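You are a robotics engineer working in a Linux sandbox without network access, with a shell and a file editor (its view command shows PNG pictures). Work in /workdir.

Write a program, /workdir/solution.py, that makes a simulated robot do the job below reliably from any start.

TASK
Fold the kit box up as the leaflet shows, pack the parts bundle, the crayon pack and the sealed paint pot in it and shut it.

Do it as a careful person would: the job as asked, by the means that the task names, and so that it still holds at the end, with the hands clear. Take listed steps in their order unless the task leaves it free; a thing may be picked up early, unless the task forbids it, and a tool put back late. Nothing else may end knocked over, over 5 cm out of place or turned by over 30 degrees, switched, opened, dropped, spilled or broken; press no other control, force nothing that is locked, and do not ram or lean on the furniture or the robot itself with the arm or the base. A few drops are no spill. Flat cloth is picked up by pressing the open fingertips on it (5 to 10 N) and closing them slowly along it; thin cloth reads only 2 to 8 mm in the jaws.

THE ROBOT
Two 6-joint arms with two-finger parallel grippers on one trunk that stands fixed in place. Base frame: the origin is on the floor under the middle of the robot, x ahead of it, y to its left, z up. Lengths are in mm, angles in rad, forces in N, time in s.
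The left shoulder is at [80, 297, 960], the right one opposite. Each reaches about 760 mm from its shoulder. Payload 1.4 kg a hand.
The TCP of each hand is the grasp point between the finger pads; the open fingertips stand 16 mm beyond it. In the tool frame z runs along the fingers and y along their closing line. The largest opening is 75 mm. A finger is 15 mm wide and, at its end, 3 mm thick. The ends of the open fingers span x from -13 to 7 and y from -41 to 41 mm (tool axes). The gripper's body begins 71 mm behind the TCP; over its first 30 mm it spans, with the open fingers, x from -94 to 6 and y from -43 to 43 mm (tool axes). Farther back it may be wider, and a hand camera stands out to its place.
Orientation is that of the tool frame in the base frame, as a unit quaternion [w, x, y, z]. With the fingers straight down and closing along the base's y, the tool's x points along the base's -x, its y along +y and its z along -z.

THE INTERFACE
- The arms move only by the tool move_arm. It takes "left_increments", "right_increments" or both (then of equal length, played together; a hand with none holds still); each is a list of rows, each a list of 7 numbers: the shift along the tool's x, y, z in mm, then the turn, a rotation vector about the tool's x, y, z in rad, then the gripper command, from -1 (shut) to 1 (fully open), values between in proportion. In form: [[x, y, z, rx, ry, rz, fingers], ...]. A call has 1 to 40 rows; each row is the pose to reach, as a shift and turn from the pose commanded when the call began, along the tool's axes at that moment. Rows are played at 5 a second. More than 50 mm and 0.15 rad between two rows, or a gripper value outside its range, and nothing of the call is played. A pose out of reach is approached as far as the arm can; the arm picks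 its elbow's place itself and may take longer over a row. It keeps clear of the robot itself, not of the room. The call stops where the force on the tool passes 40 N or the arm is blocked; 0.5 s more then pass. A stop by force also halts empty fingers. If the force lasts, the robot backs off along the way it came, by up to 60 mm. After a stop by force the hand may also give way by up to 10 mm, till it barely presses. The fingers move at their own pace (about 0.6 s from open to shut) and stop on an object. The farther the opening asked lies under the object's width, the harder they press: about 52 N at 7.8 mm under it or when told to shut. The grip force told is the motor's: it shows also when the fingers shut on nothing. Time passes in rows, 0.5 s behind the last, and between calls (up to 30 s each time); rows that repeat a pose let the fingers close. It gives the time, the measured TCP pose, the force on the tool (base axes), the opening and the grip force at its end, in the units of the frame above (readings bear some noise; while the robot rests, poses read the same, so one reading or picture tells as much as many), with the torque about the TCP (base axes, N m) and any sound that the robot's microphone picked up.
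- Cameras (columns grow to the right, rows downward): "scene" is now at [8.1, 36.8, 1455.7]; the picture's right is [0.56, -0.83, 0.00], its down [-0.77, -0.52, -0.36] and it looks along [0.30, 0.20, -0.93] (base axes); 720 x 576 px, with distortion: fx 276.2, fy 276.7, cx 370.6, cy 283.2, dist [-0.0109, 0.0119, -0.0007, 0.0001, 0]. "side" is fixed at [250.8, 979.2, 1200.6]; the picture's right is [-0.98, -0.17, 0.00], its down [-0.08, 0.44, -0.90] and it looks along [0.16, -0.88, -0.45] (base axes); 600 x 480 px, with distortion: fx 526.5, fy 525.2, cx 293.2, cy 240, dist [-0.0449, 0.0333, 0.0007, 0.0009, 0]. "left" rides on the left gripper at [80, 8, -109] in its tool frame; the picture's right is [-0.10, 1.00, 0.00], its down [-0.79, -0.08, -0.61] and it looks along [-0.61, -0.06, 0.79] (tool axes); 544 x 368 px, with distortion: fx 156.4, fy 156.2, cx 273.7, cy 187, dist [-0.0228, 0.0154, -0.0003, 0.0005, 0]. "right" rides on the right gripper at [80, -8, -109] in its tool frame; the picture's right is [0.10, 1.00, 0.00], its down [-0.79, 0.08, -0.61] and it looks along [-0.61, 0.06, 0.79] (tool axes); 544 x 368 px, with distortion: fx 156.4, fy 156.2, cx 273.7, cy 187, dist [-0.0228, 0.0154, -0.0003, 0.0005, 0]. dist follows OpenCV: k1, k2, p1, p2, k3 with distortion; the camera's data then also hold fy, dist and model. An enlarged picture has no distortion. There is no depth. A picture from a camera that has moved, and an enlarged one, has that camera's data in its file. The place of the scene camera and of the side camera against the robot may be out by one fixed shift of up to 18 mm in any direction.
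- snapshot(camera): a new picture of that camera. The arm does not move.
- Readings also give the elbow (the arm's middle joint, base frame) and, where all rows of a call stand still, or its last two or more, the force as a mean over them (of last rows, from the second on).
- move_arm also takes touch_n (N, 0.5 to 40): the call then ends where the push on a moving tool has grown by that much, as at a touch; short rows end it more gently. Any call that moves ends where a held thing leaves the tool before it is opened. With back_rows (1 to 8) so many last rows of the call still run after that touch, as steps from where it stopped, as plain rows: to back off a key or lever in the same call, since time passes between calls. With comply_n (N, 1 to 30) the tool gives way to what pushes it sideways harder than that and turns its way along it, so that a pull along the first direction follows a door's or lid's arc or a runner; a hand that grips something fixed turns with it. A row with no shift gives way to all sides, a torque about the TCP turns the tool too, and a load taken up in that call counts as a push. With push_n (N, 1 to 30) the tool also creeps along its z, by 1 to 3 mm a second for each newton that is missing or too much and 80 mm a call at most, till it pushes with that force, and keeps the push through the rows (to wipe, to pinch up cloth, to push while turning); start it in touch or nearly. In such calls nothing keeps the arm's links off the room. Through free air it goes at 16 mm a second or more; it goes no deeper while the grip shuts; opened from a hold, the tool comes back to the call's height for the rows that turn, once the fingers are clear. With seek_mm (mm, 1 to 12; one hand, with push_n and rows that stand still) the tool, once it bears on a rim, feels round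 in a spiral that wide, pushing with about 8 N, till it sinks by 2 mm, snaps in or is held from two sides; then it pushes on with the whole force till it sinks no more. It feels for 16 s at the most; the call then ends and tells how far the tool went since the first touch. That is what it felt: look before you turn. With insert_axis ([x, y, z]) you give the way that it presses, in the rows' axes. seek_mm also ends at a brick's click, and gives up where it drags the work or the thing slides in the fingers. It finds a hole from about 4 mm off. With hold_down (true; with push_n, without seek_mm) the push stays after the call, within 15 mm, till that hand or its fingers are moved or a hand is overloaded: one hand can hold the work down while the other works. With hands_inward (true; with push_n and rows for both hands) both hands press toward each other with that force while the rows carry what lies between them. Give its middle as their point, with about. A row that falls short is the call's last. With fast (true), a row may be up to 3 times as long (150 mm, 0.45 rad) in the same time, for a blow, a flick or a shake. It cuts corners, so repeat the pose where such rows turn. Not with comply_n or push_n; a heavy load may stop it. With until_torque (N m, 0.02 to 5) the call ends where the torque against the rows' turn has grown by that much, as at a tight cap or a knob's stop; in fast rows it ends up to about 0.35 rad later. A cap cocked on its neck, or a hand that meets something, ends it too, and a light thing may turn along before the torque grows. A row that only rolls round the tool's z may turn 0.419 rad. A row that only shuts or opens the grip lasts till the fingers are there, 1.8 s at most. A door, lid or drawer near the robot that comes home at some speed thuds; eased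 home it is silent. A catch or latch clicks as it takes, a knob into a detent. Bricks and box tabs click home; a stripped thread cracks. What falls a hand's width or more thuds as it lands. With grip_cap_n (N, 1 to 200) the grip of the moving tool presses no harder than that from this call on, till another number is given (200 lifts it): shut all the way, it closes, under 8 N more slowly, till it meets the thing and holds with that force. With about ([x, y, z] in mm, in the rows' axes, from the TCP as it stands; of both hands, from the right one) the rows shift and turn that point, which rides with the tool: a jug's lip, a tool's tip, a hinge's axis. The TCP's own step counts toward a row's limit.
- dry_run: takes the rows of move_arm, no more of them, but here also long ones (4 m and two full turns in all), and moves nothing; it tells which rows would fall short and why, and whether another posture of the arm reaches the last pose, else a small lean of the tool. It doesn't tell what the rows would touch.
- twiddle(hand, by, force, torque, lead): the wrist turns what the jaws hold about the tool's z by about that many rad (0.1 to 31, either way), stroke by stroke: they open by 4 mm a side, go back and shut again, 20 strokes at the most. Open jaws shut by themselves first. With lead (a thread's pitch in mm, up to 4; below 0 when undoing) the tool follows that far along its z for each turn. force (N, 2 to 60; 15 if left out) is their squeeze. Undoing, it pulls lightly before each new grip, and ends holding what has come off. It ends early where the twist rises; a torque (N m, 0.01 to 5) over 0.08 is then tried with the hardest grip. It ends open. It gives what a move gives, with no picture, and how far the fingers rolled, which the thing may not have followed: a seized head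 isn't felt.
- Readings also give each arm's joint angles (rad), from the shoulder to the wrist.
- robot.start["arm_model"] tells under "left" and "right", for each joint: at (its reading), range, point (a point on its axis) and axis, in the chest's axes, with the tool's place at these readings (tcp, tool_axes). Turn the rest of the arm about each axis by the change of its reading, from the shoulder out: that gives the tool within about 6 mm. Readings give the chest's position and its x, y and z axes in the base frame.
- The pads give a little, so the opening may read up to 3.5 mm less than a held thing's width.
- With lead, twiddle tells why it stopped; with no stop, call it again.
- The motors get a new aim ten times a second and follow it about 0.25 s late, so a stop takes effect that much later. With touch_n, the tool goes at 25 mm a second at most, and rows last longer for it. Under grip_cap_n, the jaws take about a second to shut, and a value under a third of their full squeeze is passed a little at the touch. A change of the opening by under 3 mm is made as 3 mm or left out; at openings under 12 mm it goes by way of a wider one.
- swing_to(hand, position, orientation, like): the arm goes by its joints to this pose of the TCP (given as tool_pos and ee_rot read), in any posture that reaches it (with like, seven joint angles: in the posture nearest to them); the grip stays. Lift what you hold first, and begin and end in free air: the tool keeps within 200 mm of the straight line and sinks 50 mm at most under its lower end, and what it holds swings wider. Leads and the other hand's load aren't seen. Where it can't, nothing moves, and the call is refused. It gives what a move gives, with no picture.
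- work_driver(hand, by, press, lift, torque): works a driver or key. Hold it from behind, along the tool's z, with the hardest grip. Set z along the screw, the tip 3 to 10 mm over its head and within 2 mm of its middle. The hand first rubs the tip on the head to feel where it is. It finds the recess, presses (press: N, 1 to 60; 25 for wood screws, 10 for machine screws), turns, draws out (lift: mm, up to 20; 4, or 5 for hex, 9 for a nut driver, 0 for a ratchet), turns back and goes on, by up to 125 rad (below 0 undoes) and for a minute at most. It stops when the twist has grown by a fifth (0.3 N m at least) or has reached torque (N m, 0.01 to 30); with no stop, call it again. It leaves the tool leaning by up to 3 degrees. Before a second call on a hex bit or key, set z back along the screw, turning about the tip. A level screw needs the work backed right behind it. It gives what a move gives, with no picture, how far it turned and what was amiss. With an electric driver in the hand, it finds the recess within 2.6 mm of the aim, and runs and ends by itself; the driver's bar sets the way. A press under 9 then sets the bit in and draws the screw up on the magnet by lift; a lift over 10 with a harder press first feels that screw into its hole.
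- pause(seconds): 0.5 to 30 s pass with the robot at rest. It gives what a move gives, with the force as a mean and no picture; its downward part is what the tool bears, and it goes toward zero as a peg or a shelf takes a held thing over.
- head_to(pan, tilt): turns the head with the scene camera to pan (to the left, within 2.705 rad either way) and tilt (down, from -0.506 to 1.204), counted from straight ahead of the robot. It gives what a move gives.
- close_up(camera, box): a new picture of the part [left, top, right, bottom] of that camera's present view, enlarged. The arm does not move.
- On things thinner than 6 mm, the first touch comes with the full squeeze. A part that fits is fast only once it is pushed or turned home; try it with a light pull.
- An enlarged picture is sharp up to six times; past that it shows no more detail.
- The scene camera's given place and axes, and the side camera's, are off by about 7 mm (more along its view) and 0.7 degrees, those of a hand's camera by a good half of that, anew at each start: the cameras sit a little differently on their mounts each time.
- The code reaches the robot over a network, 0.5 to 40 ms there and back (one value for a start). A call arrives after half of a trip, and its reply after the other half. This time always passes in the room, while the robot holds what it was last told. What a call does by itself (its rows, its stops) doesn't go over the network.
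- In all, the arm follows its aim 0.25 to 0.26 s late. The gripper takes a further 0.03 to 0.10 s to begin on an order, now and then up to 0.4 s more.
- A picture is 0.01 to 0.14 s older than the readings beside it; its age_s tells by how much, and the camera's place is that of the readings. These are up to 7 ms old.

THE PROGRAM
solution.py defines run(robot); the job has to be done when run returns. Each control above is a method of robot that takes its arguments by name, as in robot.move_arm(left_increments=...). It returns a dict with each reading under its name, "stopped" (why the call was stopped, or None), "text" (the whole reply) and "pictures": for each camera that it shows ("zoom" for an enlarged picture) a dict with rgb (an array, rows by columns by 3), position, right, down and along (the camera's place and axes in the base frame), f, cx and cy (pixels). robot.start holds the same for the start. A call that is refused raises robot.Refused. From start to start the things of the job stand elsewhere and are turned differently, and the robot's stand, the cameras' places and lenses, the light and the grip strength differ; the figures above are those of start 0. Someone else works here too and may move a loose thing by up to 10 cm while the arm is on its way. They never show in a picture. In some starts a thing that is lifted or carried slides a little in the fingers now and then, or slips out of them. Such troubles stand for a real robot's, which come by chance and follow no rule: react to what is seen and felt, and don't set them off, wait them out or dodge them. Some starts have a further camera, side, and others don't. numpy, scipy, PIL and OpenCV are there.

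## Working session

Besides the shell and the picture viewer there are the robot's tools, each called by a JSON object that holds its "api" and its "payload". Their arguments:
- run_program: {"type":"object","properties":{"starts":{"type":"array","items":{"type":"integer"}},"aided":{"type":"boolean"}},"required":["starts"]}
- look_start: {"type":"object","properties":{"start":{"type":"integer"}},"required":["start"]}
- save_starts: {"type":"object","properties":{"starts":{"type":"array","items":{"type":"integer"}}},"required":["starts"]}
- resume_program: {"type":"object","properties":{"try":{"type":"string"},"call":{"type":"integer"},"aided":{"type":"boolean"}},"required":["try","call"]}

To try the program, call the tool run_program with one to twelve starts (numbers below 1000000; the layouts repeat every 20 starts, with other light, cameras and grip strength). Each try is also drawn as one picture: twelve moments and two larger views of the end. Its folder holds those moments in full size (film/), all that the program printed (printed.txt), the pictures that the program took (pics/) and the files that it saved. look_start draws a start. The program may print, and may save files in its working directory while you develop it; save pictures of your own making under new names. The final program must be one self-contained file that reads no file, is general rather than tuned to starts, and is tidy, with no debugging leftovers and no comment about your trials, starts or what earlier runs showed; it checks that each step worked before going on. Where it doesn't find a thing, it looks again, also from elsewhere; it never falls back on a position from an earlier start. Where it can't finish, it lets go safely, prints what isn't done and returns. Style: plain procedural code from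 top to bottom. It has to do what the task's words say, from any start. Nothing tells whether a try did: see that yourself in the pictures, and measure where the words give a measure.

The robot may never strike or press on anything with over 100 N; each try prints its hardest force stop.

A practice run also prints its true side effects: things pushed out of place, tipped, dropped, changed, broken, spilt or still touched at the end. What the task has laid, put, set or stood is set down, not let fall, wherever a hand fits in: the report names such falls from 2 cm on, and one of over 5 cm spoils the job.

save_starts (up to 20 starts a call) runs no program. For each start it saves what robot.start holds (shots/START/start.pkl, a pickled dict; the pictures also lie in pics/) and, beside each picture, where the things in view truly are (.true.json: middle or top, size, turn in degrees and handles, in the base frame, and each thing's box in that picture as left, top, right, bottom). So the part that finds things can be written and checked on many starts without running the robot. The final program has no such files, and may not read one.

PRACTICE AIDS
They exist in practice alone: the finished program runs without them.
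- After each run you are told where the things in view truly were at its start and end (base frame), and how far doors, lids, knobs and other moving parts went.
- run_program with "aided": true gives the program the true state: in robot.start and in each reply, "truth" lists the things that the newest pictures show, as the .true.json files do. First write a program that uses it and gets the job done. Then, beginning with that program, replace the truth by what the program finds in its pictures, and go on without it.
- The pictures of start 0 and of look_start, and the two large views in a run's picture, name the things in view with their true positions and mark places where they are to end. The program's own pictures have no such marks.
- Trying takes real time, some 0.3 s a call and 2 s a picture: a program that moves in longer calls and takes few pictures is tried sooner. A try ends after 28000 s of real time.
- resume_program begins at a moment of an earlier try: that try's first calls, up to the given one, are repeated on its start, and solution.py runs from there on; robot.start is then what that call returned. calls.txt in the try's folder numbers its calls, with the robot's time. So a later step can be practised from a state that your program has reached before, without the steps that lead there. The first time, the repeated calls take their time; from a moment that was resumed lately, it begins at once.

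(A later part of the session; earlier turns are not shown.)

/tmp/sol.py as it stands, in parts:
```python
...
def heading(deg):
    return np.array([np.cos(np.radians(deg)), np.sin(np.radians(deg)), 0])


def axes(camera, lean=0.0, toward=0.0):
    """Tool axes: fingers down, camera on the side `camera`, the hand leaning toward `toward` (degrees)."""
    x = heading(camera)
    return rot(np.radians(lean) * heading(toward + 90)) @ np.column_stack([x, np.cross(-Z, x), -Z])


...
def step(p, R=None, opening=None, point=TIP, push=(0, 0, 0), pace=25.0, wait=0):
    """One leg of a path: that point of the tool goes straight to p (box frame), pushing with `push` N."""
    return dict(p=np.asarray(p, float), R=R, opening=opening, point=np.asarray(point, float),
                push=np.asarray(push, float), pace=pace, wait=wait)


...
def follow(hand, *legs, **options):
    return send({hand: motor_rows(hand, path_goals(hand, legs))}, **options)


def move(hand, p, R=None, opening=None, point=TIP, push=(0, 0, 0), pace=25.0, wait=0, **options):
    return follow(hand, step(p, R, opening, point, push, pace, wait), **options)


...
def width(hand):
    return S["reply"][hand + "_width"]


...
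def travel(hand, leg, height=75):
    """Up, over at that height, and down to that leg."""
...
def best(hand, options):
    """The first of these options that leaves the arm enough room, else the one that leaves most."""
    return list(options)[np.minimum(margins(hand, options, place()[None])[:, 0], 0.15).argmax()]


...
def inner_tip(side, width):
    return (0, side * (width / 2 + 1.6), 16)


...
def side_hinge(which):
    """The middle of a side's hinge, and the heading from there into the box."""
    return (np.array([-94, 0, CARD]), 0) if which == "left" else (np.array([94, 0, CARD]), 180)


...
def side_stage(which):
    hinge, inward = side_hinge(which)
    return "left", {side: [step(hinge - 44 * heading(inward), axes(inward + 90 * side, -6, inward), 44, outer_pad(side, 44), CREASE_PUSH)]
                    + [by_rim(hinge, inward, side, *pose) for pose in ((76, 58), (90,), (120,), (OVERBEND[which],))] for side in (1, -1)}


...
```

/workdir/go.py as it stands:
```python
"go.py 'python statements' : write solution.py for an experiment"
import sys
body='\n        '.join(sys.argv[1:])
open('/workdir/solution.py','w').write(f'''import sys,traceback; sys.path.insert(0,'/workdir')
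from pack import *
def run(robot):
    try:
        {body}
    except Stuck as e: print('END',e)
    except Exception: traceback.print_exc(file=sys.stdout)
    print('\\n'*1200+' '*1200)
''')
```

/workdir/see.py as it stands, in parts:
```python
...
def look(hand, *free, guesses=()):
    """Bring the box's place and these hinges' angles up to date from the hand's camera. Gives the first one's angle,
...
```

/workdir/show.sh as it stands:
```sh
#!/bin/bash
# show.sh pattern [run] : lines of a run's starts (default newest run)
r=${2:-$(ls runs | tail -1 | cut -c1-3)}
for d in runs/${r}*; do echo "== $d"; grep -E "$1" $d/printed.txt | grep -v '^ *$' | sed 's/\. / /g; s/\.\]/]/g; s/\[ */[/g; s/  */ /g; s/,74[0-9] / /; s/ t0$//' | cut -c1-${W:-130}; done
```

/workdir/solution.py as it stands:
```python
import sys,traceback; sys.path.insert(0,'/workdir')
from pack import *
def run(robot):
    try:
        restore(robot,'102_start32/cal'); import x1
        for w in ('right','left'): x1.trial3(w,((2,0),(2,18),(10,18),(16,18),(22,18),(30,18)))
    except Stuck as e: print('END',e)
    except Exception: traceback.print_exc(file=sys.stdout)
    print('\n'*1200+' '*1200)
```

{"api": "resume_program", "payload": {"try": "102_start32", "call": 36, "aided": true}}

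```text
start 32: the program ran to its end; ended at 120 s after 29 calls; force stops 0; side effects: none; picture: runs/111_start32/film.png
truly, at the start (base frame, mm): kit box middle [363.0, 231.0, 741.0], turned 13.0 degrees; parts bundle middle [544.0, -62.0, 755.0], turned 130.0 degrees; kit box inside top [363.0, 233.0, 743.0], turned 13.0 degrees; crayon pack middle [605.0, -11.0, 755.0], turned 130.0 degrees; sealed paint pot middle [666.0, 41.0, 759.0], turned 130.0 degrees; kit box left side middle [253.0, 207.0, 741.0], turned to 0.0 degrees (shut 90.0, open 0.0); kit box back wall middle [342.0, 329.0, 741.0], turned to -0.0 degrees (shut 90.0, open 0.0); kit box left back ear middle [232.0, 304.0, 741.0], turned to 0.0 degrees (shut 90.0, open 0.0); kit box front wall middle [385.0, 133.0, 741.0], turned to -0.0 degrees (shut 90.0, open 0.0); kit box inner wall middle [394.0, 91.0, 741.0], turned to 0.0 degrees (shut 90.0, open 0.0); kit box left front ear middle [276.0, 108.0, 741.0], turned to 0.0 degrees (shut 90.0, open 0.0); kit box wall top middle [390.0, 112.0, 741.0], turned to 0.0 degrees (shut 90.0, open 0.0); kit box right side middle [473.0, 255.0, 741.0], turned to 0.0 degrees (shut 90.0, open 0.0); kit box lid middle [321.0, 422.0, 741.0], turned to 0.0 degrees (shut 90.0, open 0.0); kit box left lid wing middle [219.0, 402.0, 741.0], turned to 0.0 degrees (shut 90.0, open 0.0); kit box right back ear middle [451.0, 352.0, 741.0], turned to 0.0 degrees (shut 90.0, open 0.0)
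truly, at the end (base frame, mm): kit box middle [347.0, 232.0, 741.0], turned 10.0 degrees; parts bundle middle [544.0, -62.0, 755.0], turned 130.0 degrees; kit box inside top [347.0, 234.0, 743.0], turned 10.0 degrees; crayon pack middle [605.0, -11.0, 755.0], turned 130.0 degrees; sealed paint pot middle [666.0, 41.0, 759.0], turned 130.0 degrees; kit box left side middle [236.0, 212.0, 742.0], turned to 0.0 degrees (shut 90.0, open 0.0); kit box left front ear middle [255.0, 113.0, 742.0], turned to 0.0 degrees (shut 90.0, open 0.0); kit box left back ear middle [219.0, 310.0, 742.0], turned to 0.0 degrees (shut 90.0, open 0.0); kit box front wall middle [365.0, 134.0, 742.0], turned to 0.0 degrees (shut 90.0, open 0.0); kit box back wall middle [329.0, 331.0, 742.0], turned to 0.0 degrees (shut 90.0, open 0.0); kit box wall top middle [369.0, 112.0, 742.0], turned to -0.0 degrees (shut 90.0, open 0.0); kit box inner wall middle [373.0, 91.0, 742.0], turned to -0.0 degrees (shut 90.0, open 0.0); kit box left lid wing middle [210.0, 408.0, 742.0], turned to -0.0 degrees (shut 90.0, open 0.0); kit box right side middle [458.0, 253.0, 742.0], turned to 0.1 degrees (shut 90.0, open 0.0); kit box lid middle [312.0, 424.0, 742.0], turned to -0.0 degrees (shut 90.0, open 0.0); kit box right front ear middle [476.0, 153.0, 742.0], turned to 0.1 degrees (shut 90.0, open 0.0)
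truly, parts that move: kit box left side turns from 90 (shut) to 0 (open) degrees: 0 at the start, 0 to 0 on the way, 0 at the end; kit box back wall turns from 90 (shut) to 0 (open) degrees: -0 at the start, -0 to 0.2 on the way, 0 at the end; kit box left back ear turns from 90 (shut) to 0 (open) degrees: 0 at the start, 0 to 0 on the way, 0 at the end; kit box front wall turns from 90 (shut) to 0 (open) degrees: -0 at the start, -0 to -0 on the way, 0 at the end; kit box inner wall turns from 90 (shut) to 0 (open) degrees: 0 at the start, 0 to 0 on the way, -0 at the end; kit box left front ear turns from 90 (shut) to 0 (open) degrees: 0 at the start, 0 to 0 on the way, 0 at the end; kit box wall top turns from 90 (shut) to 0 (open) degrees: 0 at the start, 0 to 0 on the way, -0 at the end; kit box right side turns from 90 (shut) to 0 (open) degrees: 0 at the start, 0 to 6.2 on the way, 0.1 at the end
w 6 (row 6: the arm would meet the robot's body; short by 4.0 mm and 0.017 rad)"]
END out of reach
```

```bash
cd /workdir; W=150 ./show.sh '.' | head -40
```

```text
== runs/111_start32
 look40 l [99] [1 0] 0.1 err [2 -1] 
-- right -3.3 1 19 24 7
pin l [89.4 1.7 1.6] lean [3 -1] F [1 -0 21] w49.0 box 363,231 13
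squeezed g16 l [88.7 0 1.9] lean [3 -0] F [-1 -0 20] w39.2 box 364,231 13
crease 2 0 g16 l [88.4 -0.1 1.9] lean [-3 0] F [2 1 21] w38.9 RS=6
crease 2 18 g15 l [90.2 -0.7 2.7] lean [-2 -18] F [2 -0 24] w35.3 
crease 10 18 g0 l [90.7 -0.1 2.8] lean [-10 -17] F [4 -0 18] w30.6 RS=0
crease 16 18 g0 l [88.7 0.2 2 ] lean [-16 -17] F [5 -1 17] w30.2 
crease 22 18 g0 l [87.4 -0.1 1.6] lean [-21 -17] F [4 -0 16] w30.2 
crease 30 18 g0 l [86.3 1.1 1.2] lean [-28 -18] F [7 -1 13] w29.9 
up l [88.5 0.5 19 ] lean [-29 -18] F [1 0 -3] w31.0 box 363,231 12
 look59 l [73] [-17 4] -2.5 err [1 -1] 
-- left -3.3 1 19 24 7
 ! None ["n: row 6 (row 6: the arm would meet the robot's body; short by 4.0 mm and 0.017 rad)"]
END out of reach
```

```bash
cd /workdir; python3 go.py "restore(robot,'102_start32/cal'); import x1" "x1.trial3('right',((2,0),(6,0),(10,0),(15,0),(22,0)),lean0=-2.8,inside=24,shut=-7)" "x1.trial3('left',((2,0),(6,0),(10,0),(15,0),(22,0)),lean0=-2.8,inside=24,shut=-7)"
```

```text
(no output)
```

{"api": "resume_program", "payload": {"try": "102_start32", "call": 36, "aided": true}}

```text
start 32: the program ran to its end; ended at 131 s after 34 calls; force stops 0; side effects: none; picture: runs/112_start32/film.png
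truly, at the start (base frame, mm): kit box middle [363.0, 231.0, 741.0], turned 13.0 degrees; parts bundle middle [544.0, -62.0, 755.0], turned 130.0 degrees; kit box inside top [363.0, 233.0, 743.0], turned 13.0 degrees; crayon pack middle [605.0, -11.0, 755.0], turned 130.0 degrees; sealed paint pot middle [666.0, 41.0, 759.0], turned 130.0 degrees; kit box left side middle [253.0, 207.0, 741.0], turned to 0.0 degrees (shut 90.0, open 0.0); kit box back wall middle [342.0, 329.0, 741.0], turned to -0.0 degrees (shut 90.0, open 0.0); kit box left back ear middle [232.0, 304.0, 741.0], turned to 0.0 degrees (shut 90.0, open 0.0); kit box front wall middle [385.0, 133.0, 741.0], turned to -0.0 degrees (shut 90.0, open 0.0); kit box inner wall middle [394.0, 91.0, 741.0], turned to 0.0 degrees (shut 90.0, open 0.0); kit box left front ear middle [276.0, 108.0, 741.0], turned to 0.0 degrees (shut 90.0, open 0.0); kit box wall top middle [390.0, 112.0, 741.0], turned to 0.0 degrees (shut 90.0, open 0.0); kit box right side middle [473.0, 255.0, 741.0], turned to 0.0 degrees (shut 90.0, open 0.0); kit box lid middle [321.0, 422.0, 741.0], turned to 0.0 degrees (shut 90.0, open 0.0); kit box left lid wing middle [219.0, 402.0, 741.0], turned to 0.0 degrees (shut 90.0, open 0.0); kit box right back ear middle [451.0, 352.0, 741.0], turned to 0.0 degrees (shut 90.0, open 0.0)
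truly, at the end (base frame, mm): kit box middle [364.0, 230.0, 741.0], turned 13.0 degrees; parts bundle middle [544.0, -62.0, 755.0], turned 130.0 degrees; kit box inside top [363.0, 232.0, 743.0], turned 13.0 degrees; crayon pack middle [605.0, -11.0, 755.0], turned 130.0 degrees; sealed paint pot middle [666.0, 41.0, 759.0], turned 130.0 degrees; kit box left side middle [254.0, 205.0, 742.0], turned to 0.1 degrees (shut 90.0, open 0.0); kit box left front ear middle [277.0, 107.0, 742.0], turned to 0.0 degrees (shut 90.0, open 0.0); kit box left back ear middle [232.0, 302.0, 742.0], turned to 0.4 degrees (shut 90.0, open 0.0); kit box front wall middle [386.0, 133.0, 742.0], turned to 0.1 degrees (shut 90.0, open 0.0); kit box back wall middle [341.0, 328.0, 742.0], turned to 0.1 degrees (shut 90.0, open 0.0); kit box wall top middle [391.0, 111.0, 742.0], turned to -0.0 degrees (shut 90.0, open 0.0); kit box inner wall middle [396.0, 90.0, 742.0], turned to -0.0 degrees (shut 90.0, open 0.0); kit box right side middle [473.0, 256.0, 742.0], turned to 0.1 degrees (shut 90.0, open 0.0); kit box left lid wing middle [219.0, 400.0, 742.0], turned to 0.0 degrees (shut 90.0, open 0.0); kit box lid middle [320.0, 421.0, 742.0], turned to -0.1 degrees (shut 90.0, open 0.0); kit box right front ear middle [496.0, 157.0, 742.0], turned to 0.1 degrees (shut 90.0, open 0.0)
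truly, parts that move: kit box left side turns from 90 (shut) to 0 (open) degrees: 0 at the start, 0 to 13 on the way, 0.1 at the end; kit box back wall turns from 90 (shut) to 0 (open) degrees: -0 at the start, -0 to 0.1 on the way, 0.1 at the end; kit box left back ear turns from 90 (shut) to 0 (open) degrees: 0 at the start, 0 to 0.4 on the way, 0.4 at the end; kit box front wall turns from 90 (shut) to 0 (open) degrees: -0 at the start, -0 to 0.1 on the way, 0.1 at the end; kit box inner wall turns from 90 (shut) to 0 (open) degrees: 0 at the start, 0 to 0 on the way, -0 at the end; kit box left front ear turns from 90 (shut) to 0 (open) degrees: 0 at the start, 0 to 0 on the way, 0 at the end; kit box wall top turns from 90 (shut) to 0 (open) degrees: 0 at the start, 0 to 0 on the way, -0 at the end; kit box right side turns from 90 (shut) to 0 (open) degrees: 0 at the start, 0 to 13.5 on the way, 0.1 at the end
an [23. -0.] F [-2.  0. 23.] w47.2 
up l [-70.7  -1.7  20.4] lean [22.  1.] F [-0. -1. -2.] w44.6
```

```bash
cd /workdir; W=150 ./show.sh '.' | head -40
```

```text
== runs/112_start32
 look40 l [99] [1 0] 0.1 err [2 -1] 
-- right -2.8 1 19 24 24
pin l [70.6 1.2 2 ] lean [2 -0] F [-6 -0 22] w64.4 box 363,231 13
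squeezed g16 l [73.1 0.1 2.1] lean [2 -0] F [-1 1 21] w56.5 box 365,231 13
crease 2 0 g15 l [72 0.2 1.8] lean [-3 -0] F [4 0 20] w56.2 RS=8
crease 6 0 g16 l [71.5 0.9 1.9] lean [-7 0] F [2 0 19] w55.8 RS=14
crease 10 0 g0 l [69.8 1.7 0.7] lean [-9 -0] F [2 0 20] w45.7 RS=0
crease 15 0 g0 l [67.3 2.2 0.2] lean [-15 -0] F [4 -0 19] w45.4 
crease 22 0 g0 l [67 3 0.1] lean [-22 -1] F [5 -3 18] w45.0 
up l [70.2 -0.3 19.2] lean [-22 -0] F [-1 1 -4] w46.1 
 look58 l [88] [0 -1] 0.1 err [1 -1] 
-- left -2.8 1 19 24 24
pin l [-71.7 -0.1 2 ] lean [-2 1] F [3 -0 20] w64.4 
squeezed g16 l [-73 0.9 1.8] lean [-2 -0] F [-3 1 24] w58.0 box 364,231 13
crease 2 0 g16 l [-72.8 0.6 1.6] lean [3 -0] F [-3 -1 22] w58.0 LS=8
crease 6 0 g16 l [-72.8 0.1 1.8] lean [6 -0] F [-3 -1 23] w57.2 LS=13
crease 10 0 g0 l [-73.1 -0.3 2.1] lean [10 0] F [-2 -0 22] w47.5 LS=0 box 364,230 13
crease 15 0 g0 l [-72.7 -0.6 2.2] lean [16 0] F [-4 -0 24] w47.2 
crease 22 0 g0 l [-71.8 -1.3 2.2] lean [23 -0] F [-2 0 23] w47.2 
up l [-70.7 -1.7 20.4] lean [22 1] F [-0 -1 -2] w44.6 
```

```bash
cd /workdir; cat >> x1.py <<'E'
def trial4(which,plan,lean0=-6,side=None,cap=11,push=25,inside=14,pace=12,shut=9):
    hinge,inward=side_hinge(which)
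    side=side or best(*side_stage(which))
    R = lambda lean: axes(inward + 90 * side, lean, inward)
    tip = lambda w=None: inner_tip(side, width("left") if w is None else w)
    spot, span, down = hinge + inside * heading(inward), SIDE + inside - 3.2, np.array((0,0,-push))
    travel("left", step(hinge + 55 * Z, axes(inward + 90 * side), 46, inner_tip(side, 46)))
    look("left")
    print('--',which,lean0,side,cap,push,inside)
    pin(step(spot, R(-2.3), span + 7, tip(span + 7), down))
    follow("left", *[step(spot, None, span + k, tip(span + max(k, 0)), down, wait=2 * (k == -9)) for k in (3.7, 0.4, -3, -9)], grip_cap_n=cap); say("left", "squeezed g%.0f"%S['reply']['left_grip_force'], tip())
    for lean,cap in plan:
        move("left", spot, R(lean), span-shut, tip(), down, pace=pace, wait=1, grip_cap_n=cap); say("left", f"crease {lean} g%.0f"%S['reply']['left_grip_force'], tip())
    follow("left", step(spot, None, None, tip(), pace=10), step(spot + 16 * Z, None, None, tip(), pace=8)); say("left", "up", tip())
E
python3 go.py "restore(robot,'102_start32/cal'); import x1" "for w in ('right','left'): x1.trial4(w,((-7,11),(-1,11),(0,19),(8,19),(14,19),(24,19)))"
```

```text
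(no output)
```

{"api": "resume_program", "payload": {"try": "102_start32", "call": 36, "aided": true}}

```text
start 32: the program ran to its end; ended at 97 s after 17 calls; force stops 0; side effects: none; picture: runs/113_start32/film.png
truly, at the start (base frame, mm): kit box middle [363.0, 231.0, 741.0], turned 13.0 degrees; parts bundle middle [544.0, -62.0, 755.0], turned 130.0 degrees; kit box inside top [363.0, 233.0, 743.0], turned 13.0 degrees; crayon pack middle [605.0, -11.0, 755.0], turned 130.0 degrees; sealed paint pot middle [666.0, 41.0, 759.0], turned 130.0 degrees; kit box left side middle [253.0, 207.0, 741.0], turned to 0.0 degrees (shut 90.0, open 0.0); kit box back wall middle [342.0, 329.0, 741.0], turned to -0.0 degrees (shut 90.0, open 0.0); kit box left back ear middle [232.0, 304.0, 741.0], turned to 0.0 degrees (shut 90.0, open 0.0); kit box front wall middle [385.0, 133.0, 741.0], turned to -0.0 degrees (shut 90.0, open 0.0); kit box inner wall middle [394.0, 91.0, 741.0], turned to 0.0 degrees (shut 90.0, open 0.0); kit box left front ear middle [276.0, 108.0, 741.0], turned to 0.0 degrees (shut 90.0, open 0.0); kit box wall top middle [390.0, 112.0, 741.0], turned to 0.0 degrees (shut 90.0, open 0.0); kit box right side middle [473.0, 255.0, 741.0], turned to 0.0 degrees (shut 90.0, open 0.0); kit box lid middle [321.0, 422.0, 741.0], turned to 0.0 degrees (shut 90.0, open 0.0); kit box left lid wing middle [219.0, 402.0, 741.0], turned to 0.0 degrees (shut 90.0, open 0.0); kit box right back ear middle [451.0, 352.0, 741.0], turned to 0.0 degrees (shut 90.0, open 0.0)
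truly, at the end (base frame, mm): kit box middle [364.0, 231.0, 741.0], turned 13.0 degrees; parts bundle middle [544.0, -62.0, 755.0], turned 130.0 degrees; kit box inside top [363.0, 232.0, 743.0], turned 13.0 degrees; crayon pack middle [605.0, -11.0, 755.0], turned 130.0 degrees; sealed paint pot middle [666.0, 41.0, 759.0], turned 130.0 degrees; kit box right side middle [474.0, 255.0, 742.0], turned to 0.1 degrees (shut 90.0, open 0.0); kit box right front ear middle [495.0, 157.0, 742.0], turned to 0.0 degrees (shut 90.0, open 0.0); kit box right back ear middle [452.0, 352.0, 742.0], turned to 0.1 degrees (shut 90.0, open 0.0); kit box front wall middle [385.0, 133.0, 742.0], turned to 0.0 degrees (shut 90.0, open 0.0); kit box back wall middle [342.0, 329.0, 742.0], turned to 0.0 degrees (shut 90.0, open 0.0); kit box wall top middle [390.0, 111.0, 742.0], turned to -0.0 degrees (shut 90.0, open 0.0); kit box inner wall middle [395.0, 91.0, 742.0], turned to -0.0 degrees (shut 90.0, open 0.0); kit box right lid wing middle [421.0, 446.0, 742.0], turned to 0.0 degrees (shut 90.0, open 0.0); kit box left side middle [254.0, 206.0, 741.0], turned to 0.0 degrees (shut 90.0, open 0.0); kit box lid middle [321.0, 421.0, 742.0], turned to -0.0 degrees (shut 90.0, open 0.0); kit box left front ear middle [276.0, 108.0, 742.0], turned to 0.0 degrees (shut 90.0, open 0.0)
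truly, parts that move: kit box left side turns from 90 (shut) to 0 (open) degrees: 0 at the start, 0 to 0 on the way, 0 at the end; kit box back wall turns from 90 (shut) to 0 (open) degrees: -0 at the start, -0 to 0.1 on the way, 0 at the end; kit box left back ear turns from 90 (shut) to 0 (open) degrees: 0 at the start, 0 to 0 on the way, 0 at the end; kit box front wall turns from 90 (shut) to 0 (open) degrees: -0 at the start, -0 to -0 on the way, 0 at the end; kit box inner wall turns from 90 (shut) to 0 (open) degrees: 0 at the start, 0 to 0 on the way, -0 at the end; kit box left front ear turns from 90 (shut) to 0 (open) degrees: 0 at the start, 0 to 0 on the way, 0 at the end; kit box wall top turns from 90 (shut) to 0 (open) degrees: 0 at the start, 0 to 0 on the way, -0 at the end; kit box right side turns from 90 (shut) to 0 (open) degrees: 0 at the start, 0 to 1 on the way, 0.1 at the end
hand): the arm was blocked (hand on something outside); the commanded pose is now the measured one
```

```bash
cd /workdir; W=150 ./show.sh '.' | head -40
```

```text
== runs/113_start32
 look40 l [100] [1 0] 0.2 err [2 -1] 
-- right -6 1 11 25 14
pin l [79.7 2.6 1.7] lean [2 -1] F [-2 -1 22] w55.1 box 363,231 13
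squeezed g14 l [79.3 0.8 1.6] lean [2 -0] F [3 0 21] w48.6 
crease -7 g0 l [90.6 2.6 2.6] lean [6 -1] F [-7 2 26] w38.2 box 363,231 12
crease -1 g0 l [88 1.2 1.3] lean [-1 -0] F [3 1 21] w38.9 
crease 0 g0 l [87 1.3 1 ] lean [-2 -0] F [4 1 20] w38.9 
crease 8 g0 l [83.5 2.1 0.2] lean [-9 -1] F [5 1 19] w38.5 
crease 14 g0 l [83.2 2.4 0.3] lean [-15 -0] F [4 1 19] w38.2 
 ! stopped in row 4 (left hand): the arm was blocked (hand on something outsid []
END stopped in row 4 (left hand): the arm was blocked (hand on something outside); the commanded pose is now the measured one
```

```bash
cd /workdir; cat >> x1.py <<'E'
def trial5(which,plan,lean0=-3,side=None,cap=18,push=23,inside=7,pace=12,shut=10):
    hinge,inward=side_hinge(which)
    side=side or best(*side_stage(which))
    R = lambda lean: axes(inward + 90 * side, lean, inward)
    tip = lambda w=None: inner_tip(side, width("left") if w is None else w)
    spot, span, down = hinge + inside * heading(inward), SIDE + inside - 3.2, np.array((0,0,-push))
    travel("left", step(hinge + 55 * Z, axes(inward + 90 * side), 46, inner_tip(side, 46)))
    look("left")
    print('--',which,lean0,side,cap,push,inside)
    pin(step(spot, R(lean0), span + 7, tip(span + 7), down))
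    follow("left", *[step(spot, None, span + k, tip(span + max(k, 0)), down, wait=2 * (k == -9)) for k in (3.7, 0.4, -3, -9)], grip_cap_n=cap); say("left", "squeezed g%.0f"%S['reply']['left_grip_force'], tip())
    for lean,cap,P,H in plan:
        move("left", spot, R(lean), span-shut, tip(), H*heading(inward)-P*Z, pace=pace, grip_cap_n=cap); say("left", f"crease {lean} g%.0f"%S['reply']['left_grip_force'], tip())
    follow("left", step(spot, None, None, tip(), pace=10), step(spot + 16 * Z, None, None, tip(), pace=8)); say("left", "up", tip())
E
python3 go.py "restore(robot,'102_start32/cal'); import x1" "for w in ('right','left'): x1.trial5(w,((5,18,23,0),(7,18,23,4),(8,23,23,4),(14,23,22,4),(19,23,21,4),(25,23,19,3)))"
```

```text
(no output)
```

{"api": "resume_program", "payload": {"try": "102_start32", "call": 36, "aided": true}}

```text
start 32: the program ran to its end; ended at 129 s after 34 calls; force stops 0; side effects: none; picture: runs/114_start32/film.png
truly, at the start (base frame, mm): kit box middle [363.0, 231.0, 741.0], turned 13.0 degrees; parts bundle middle [544.0, -62.0, 755.0], turned 130.0 degrees; kit box inside top [363.0, 233.0, 743.0], turned 13.0 degrees; crayon pack middle [605.0, -11.0, 755.0], turned 130.0 degrees; sealed paint pot middle [666.0, 41.0, 759.0], turned 130.0 degrees; kit box left side middle [253.0, 207.0, 741.0], turned to 0.0 degrees (shut 90.0, open 0.0); kit box back wall middle [342.0, 329.0, 741.0], turned to -0.0 degrees (shut 90.0, open 0.0); kit box left back ear middle [232.0, 304.0, 741.0], turned to 0.0 degrees (shut 90.0, open 0.0); kit box front wall middle [385.0, 133.0, 741.0], turned to -0.0 degrees (shut 90.0, open 0.0); kit box inner wall middle [394.0, 91.0, 741.0], turned to 0.0 degrees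 (shut 90.0, open 0.0); kit box left front ear middle [276.0, 108.0, 741.0], turned to 0.0 degrees (shut 90.0, open 0.0); kit box wall top middle [390.0, 112.0, 741.0], turned to 0.0 degrees (shut 90.0, open 0.0); kit box right side middle [473.0, 255.0, 741.0], turned to 0.0 degrees (shut 90.0, open 0.0); kit box lid middle [321.0, 422.0, 741.0], turned to 0.0 degrees (shut 90.0, open 0.0); kit box left lid wing middle [219.0, 402.0, 741.0], turned to 0.0 degrees (shut 90.0, open 0.0); kit box right back ear middle [451.0, 352.0, 741.0], turned to 0.0 degrees (shut 90.0, open 0.0)
truly, at the end (base frame, mm): kit box middle [363.0, 230.0, 742.0], turned 13.0 degrees; parts bundle middle [544.0, -62.0, 755.0], turned 130.0 degrees; kit box inside top [362.0, 232.0, 743.0], turned 13.0 degrees; crayon pack middle [605.0, -11.0, 755.0], turned 130.0 degrees; sealed paint pot middle [666.0, 41.0, 759.0], turned 130.0 degrees; kit box left side middle [253.0, 205.0, 742.0], turned to 0.1 degrees (shut 90.0, open 0.0); kit box left front ear middle [276.0, 107.0, 742.0], turned to 0.1 degrees (shut 90.0, open 0.0); kit box left back ear middle [231.0, 302.0, 742.0], turned to 0.2 degrees (shut 90.0, open 0.0); kit box front wall middle [385.0, 133.0, 742.0], turned to 0.2 degrees (shut 90.0, open 0.0); kit box back wall middle [340.0, 328.0, 742.0], turned to -0.0 degrees (shut 90.0, open 0.0); kit box wall top middle [390.0, 111.0, 742.0], turned to -0.0 degrees (shut 90.0, open 0.0); kit box inner wall middle [395.0, 90.0, 742.0], turned to -0.0 degrees (shut 90.0, open 0.0); kit box left lid wing middle [218.0, 400.0, 742.0], turned to 0.0 degrees (shut 90.0, open 0.0); kit box right side middle [473.0, 255.0, 742.0], turned to 0.1 degrees (shut 90.0, open 0.0); kit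 box lid middle [319.0, 421.0, 741.0], turned to 0.0 degrees (shut 90.0, open 0.0); kit box right front ear middle [495.0, 157.0, 742.0], turned to 0.0 degrees (shut 90.0, open 0.0)
truly, parts that move: kit box left side turns from 90 (shut) to 0 (open) degrees: 0 at the start, 0 to 12.3 on the way, 0.1 at the end; kit box back wall turns from 90 (shut) to 0 (open) degrees: -0 at the start, -0 to 0.2 on the way, -0 at the end; kit box left back ear turns from 90 (shut) to 0 (open) degrees: 0 at the start, 0 to 0.2 on the way, 0.2 at the end; kit box front wall turns from 90 (shut) to 0 (open) degrees: -0 at the start, -0 to 0.2 on the way, 0.2 at the end; kit box inner wall turns from 90 (shut) to 0 (open) degrees: 0 at the start, 0 to 0 on the way, -0 at the end; kit box left front ear turns from 90 (shut) to 0 (open) degrees: 0 at the start, 0 to 0.1 on the way, 0.1 at the end; kit box wall top turns from 90 (shut) to 0 (open) degrees: 0 at the start, 0 to 0 on the way, -0 at the end; kit box right side turns from 90 (shut) to 0 (open) degrees: 0 at the start, 0 to 10.3 on the way, 0.1 at the end
. 19.] w30.2 
up l [-86.9  -2.7  19.5] lean [25.  1.] F [ 1. -2. -4.] w31.3  box 363,230,742 13 t0
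```

```bash
cd /workdir; W=150 ./show.sh '.' | head -40
```

```text
== runs/114_start32
 look40 l [100] [1 0] 0.1 err [2 -1] 
-- right -3 1 18 23 7
pin l [89.2 2.5 1.6] lean [3 -1] F [2 -1 21] w49.0 box 363,231 13
squeezed g15 l [89 0.7 2.3] lean [2 -0] F [2 -0 20] w39.2 
crease 5 g16 l [85.9 1.7 1.1] lean [-5 0] F [3 1 21] w38.9 RS=9
crease 7 g16 l [82.3 2.7 0.5] lean [-6 -0] F [8 -0 19] w38.9 RS=10
crease 8 g0 l [86.1 3 0.6] lean [-7 -0] F [5 -1 19] w32.0 RS=0 box 361,231 13
crease 14 g0 l [84.6 3.2 -0.3] lean [-14 -0] F [7 -1 14] w31.7 
crease 19 g0 l [84.6 4.1 -0.1] lean [-19 -1] F [7 1 13] w31.7 
crease 25 g0 l [84.5 6 -0.3] lean [-24 -1] F [6 1 14] w31.7 
up l [87.9 0.5 17.6] lean [-25 -0] F [-3 1 -0] w32.4 box 361,230 13
 look59 l [85] [-5 -0] -0.4 err [0 -1] 
-- left -3 1 18 23 7
pin l [-88.3 -1.1 2.2] lean [-3 0] F [1 -1 15] w48.6 
squeezed g15 l [-88.5 0 1.9] lean [-2 -0] F [-1 1 22] w41.8 box 360,230 12
crease 5 g15 l [-88 -1.1 2 ] lean [5 -0] F [-3 -0 23] w41.4 LS=9
crease 7 g15 l [-86.8 -1.1 2 ] lean [7 -0] F [-9 1 23] w41.4 LS=11
crease 8 g18 l [-93.3 -1.4 2.4] lean [9 0] F [-4 1 20] w34.6 
crease 14 g0 l [-93.5 2.1 1.7] lean [15 -0] F [-9 0 21] w30.6 LS=0
crease 19 g0 l [-93.3 1.7 1.9] lean [20 -0] F [-10 2 21] w30.2 
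crease 25 g0 l [-93.1 1.5 2.1] lean [26 0] F [-8 0 19] w30.2 
up l [-86.9 -2.7 19.5] lean [25 1] F [1 -2 -4] w31.3 box 363,230 13
```

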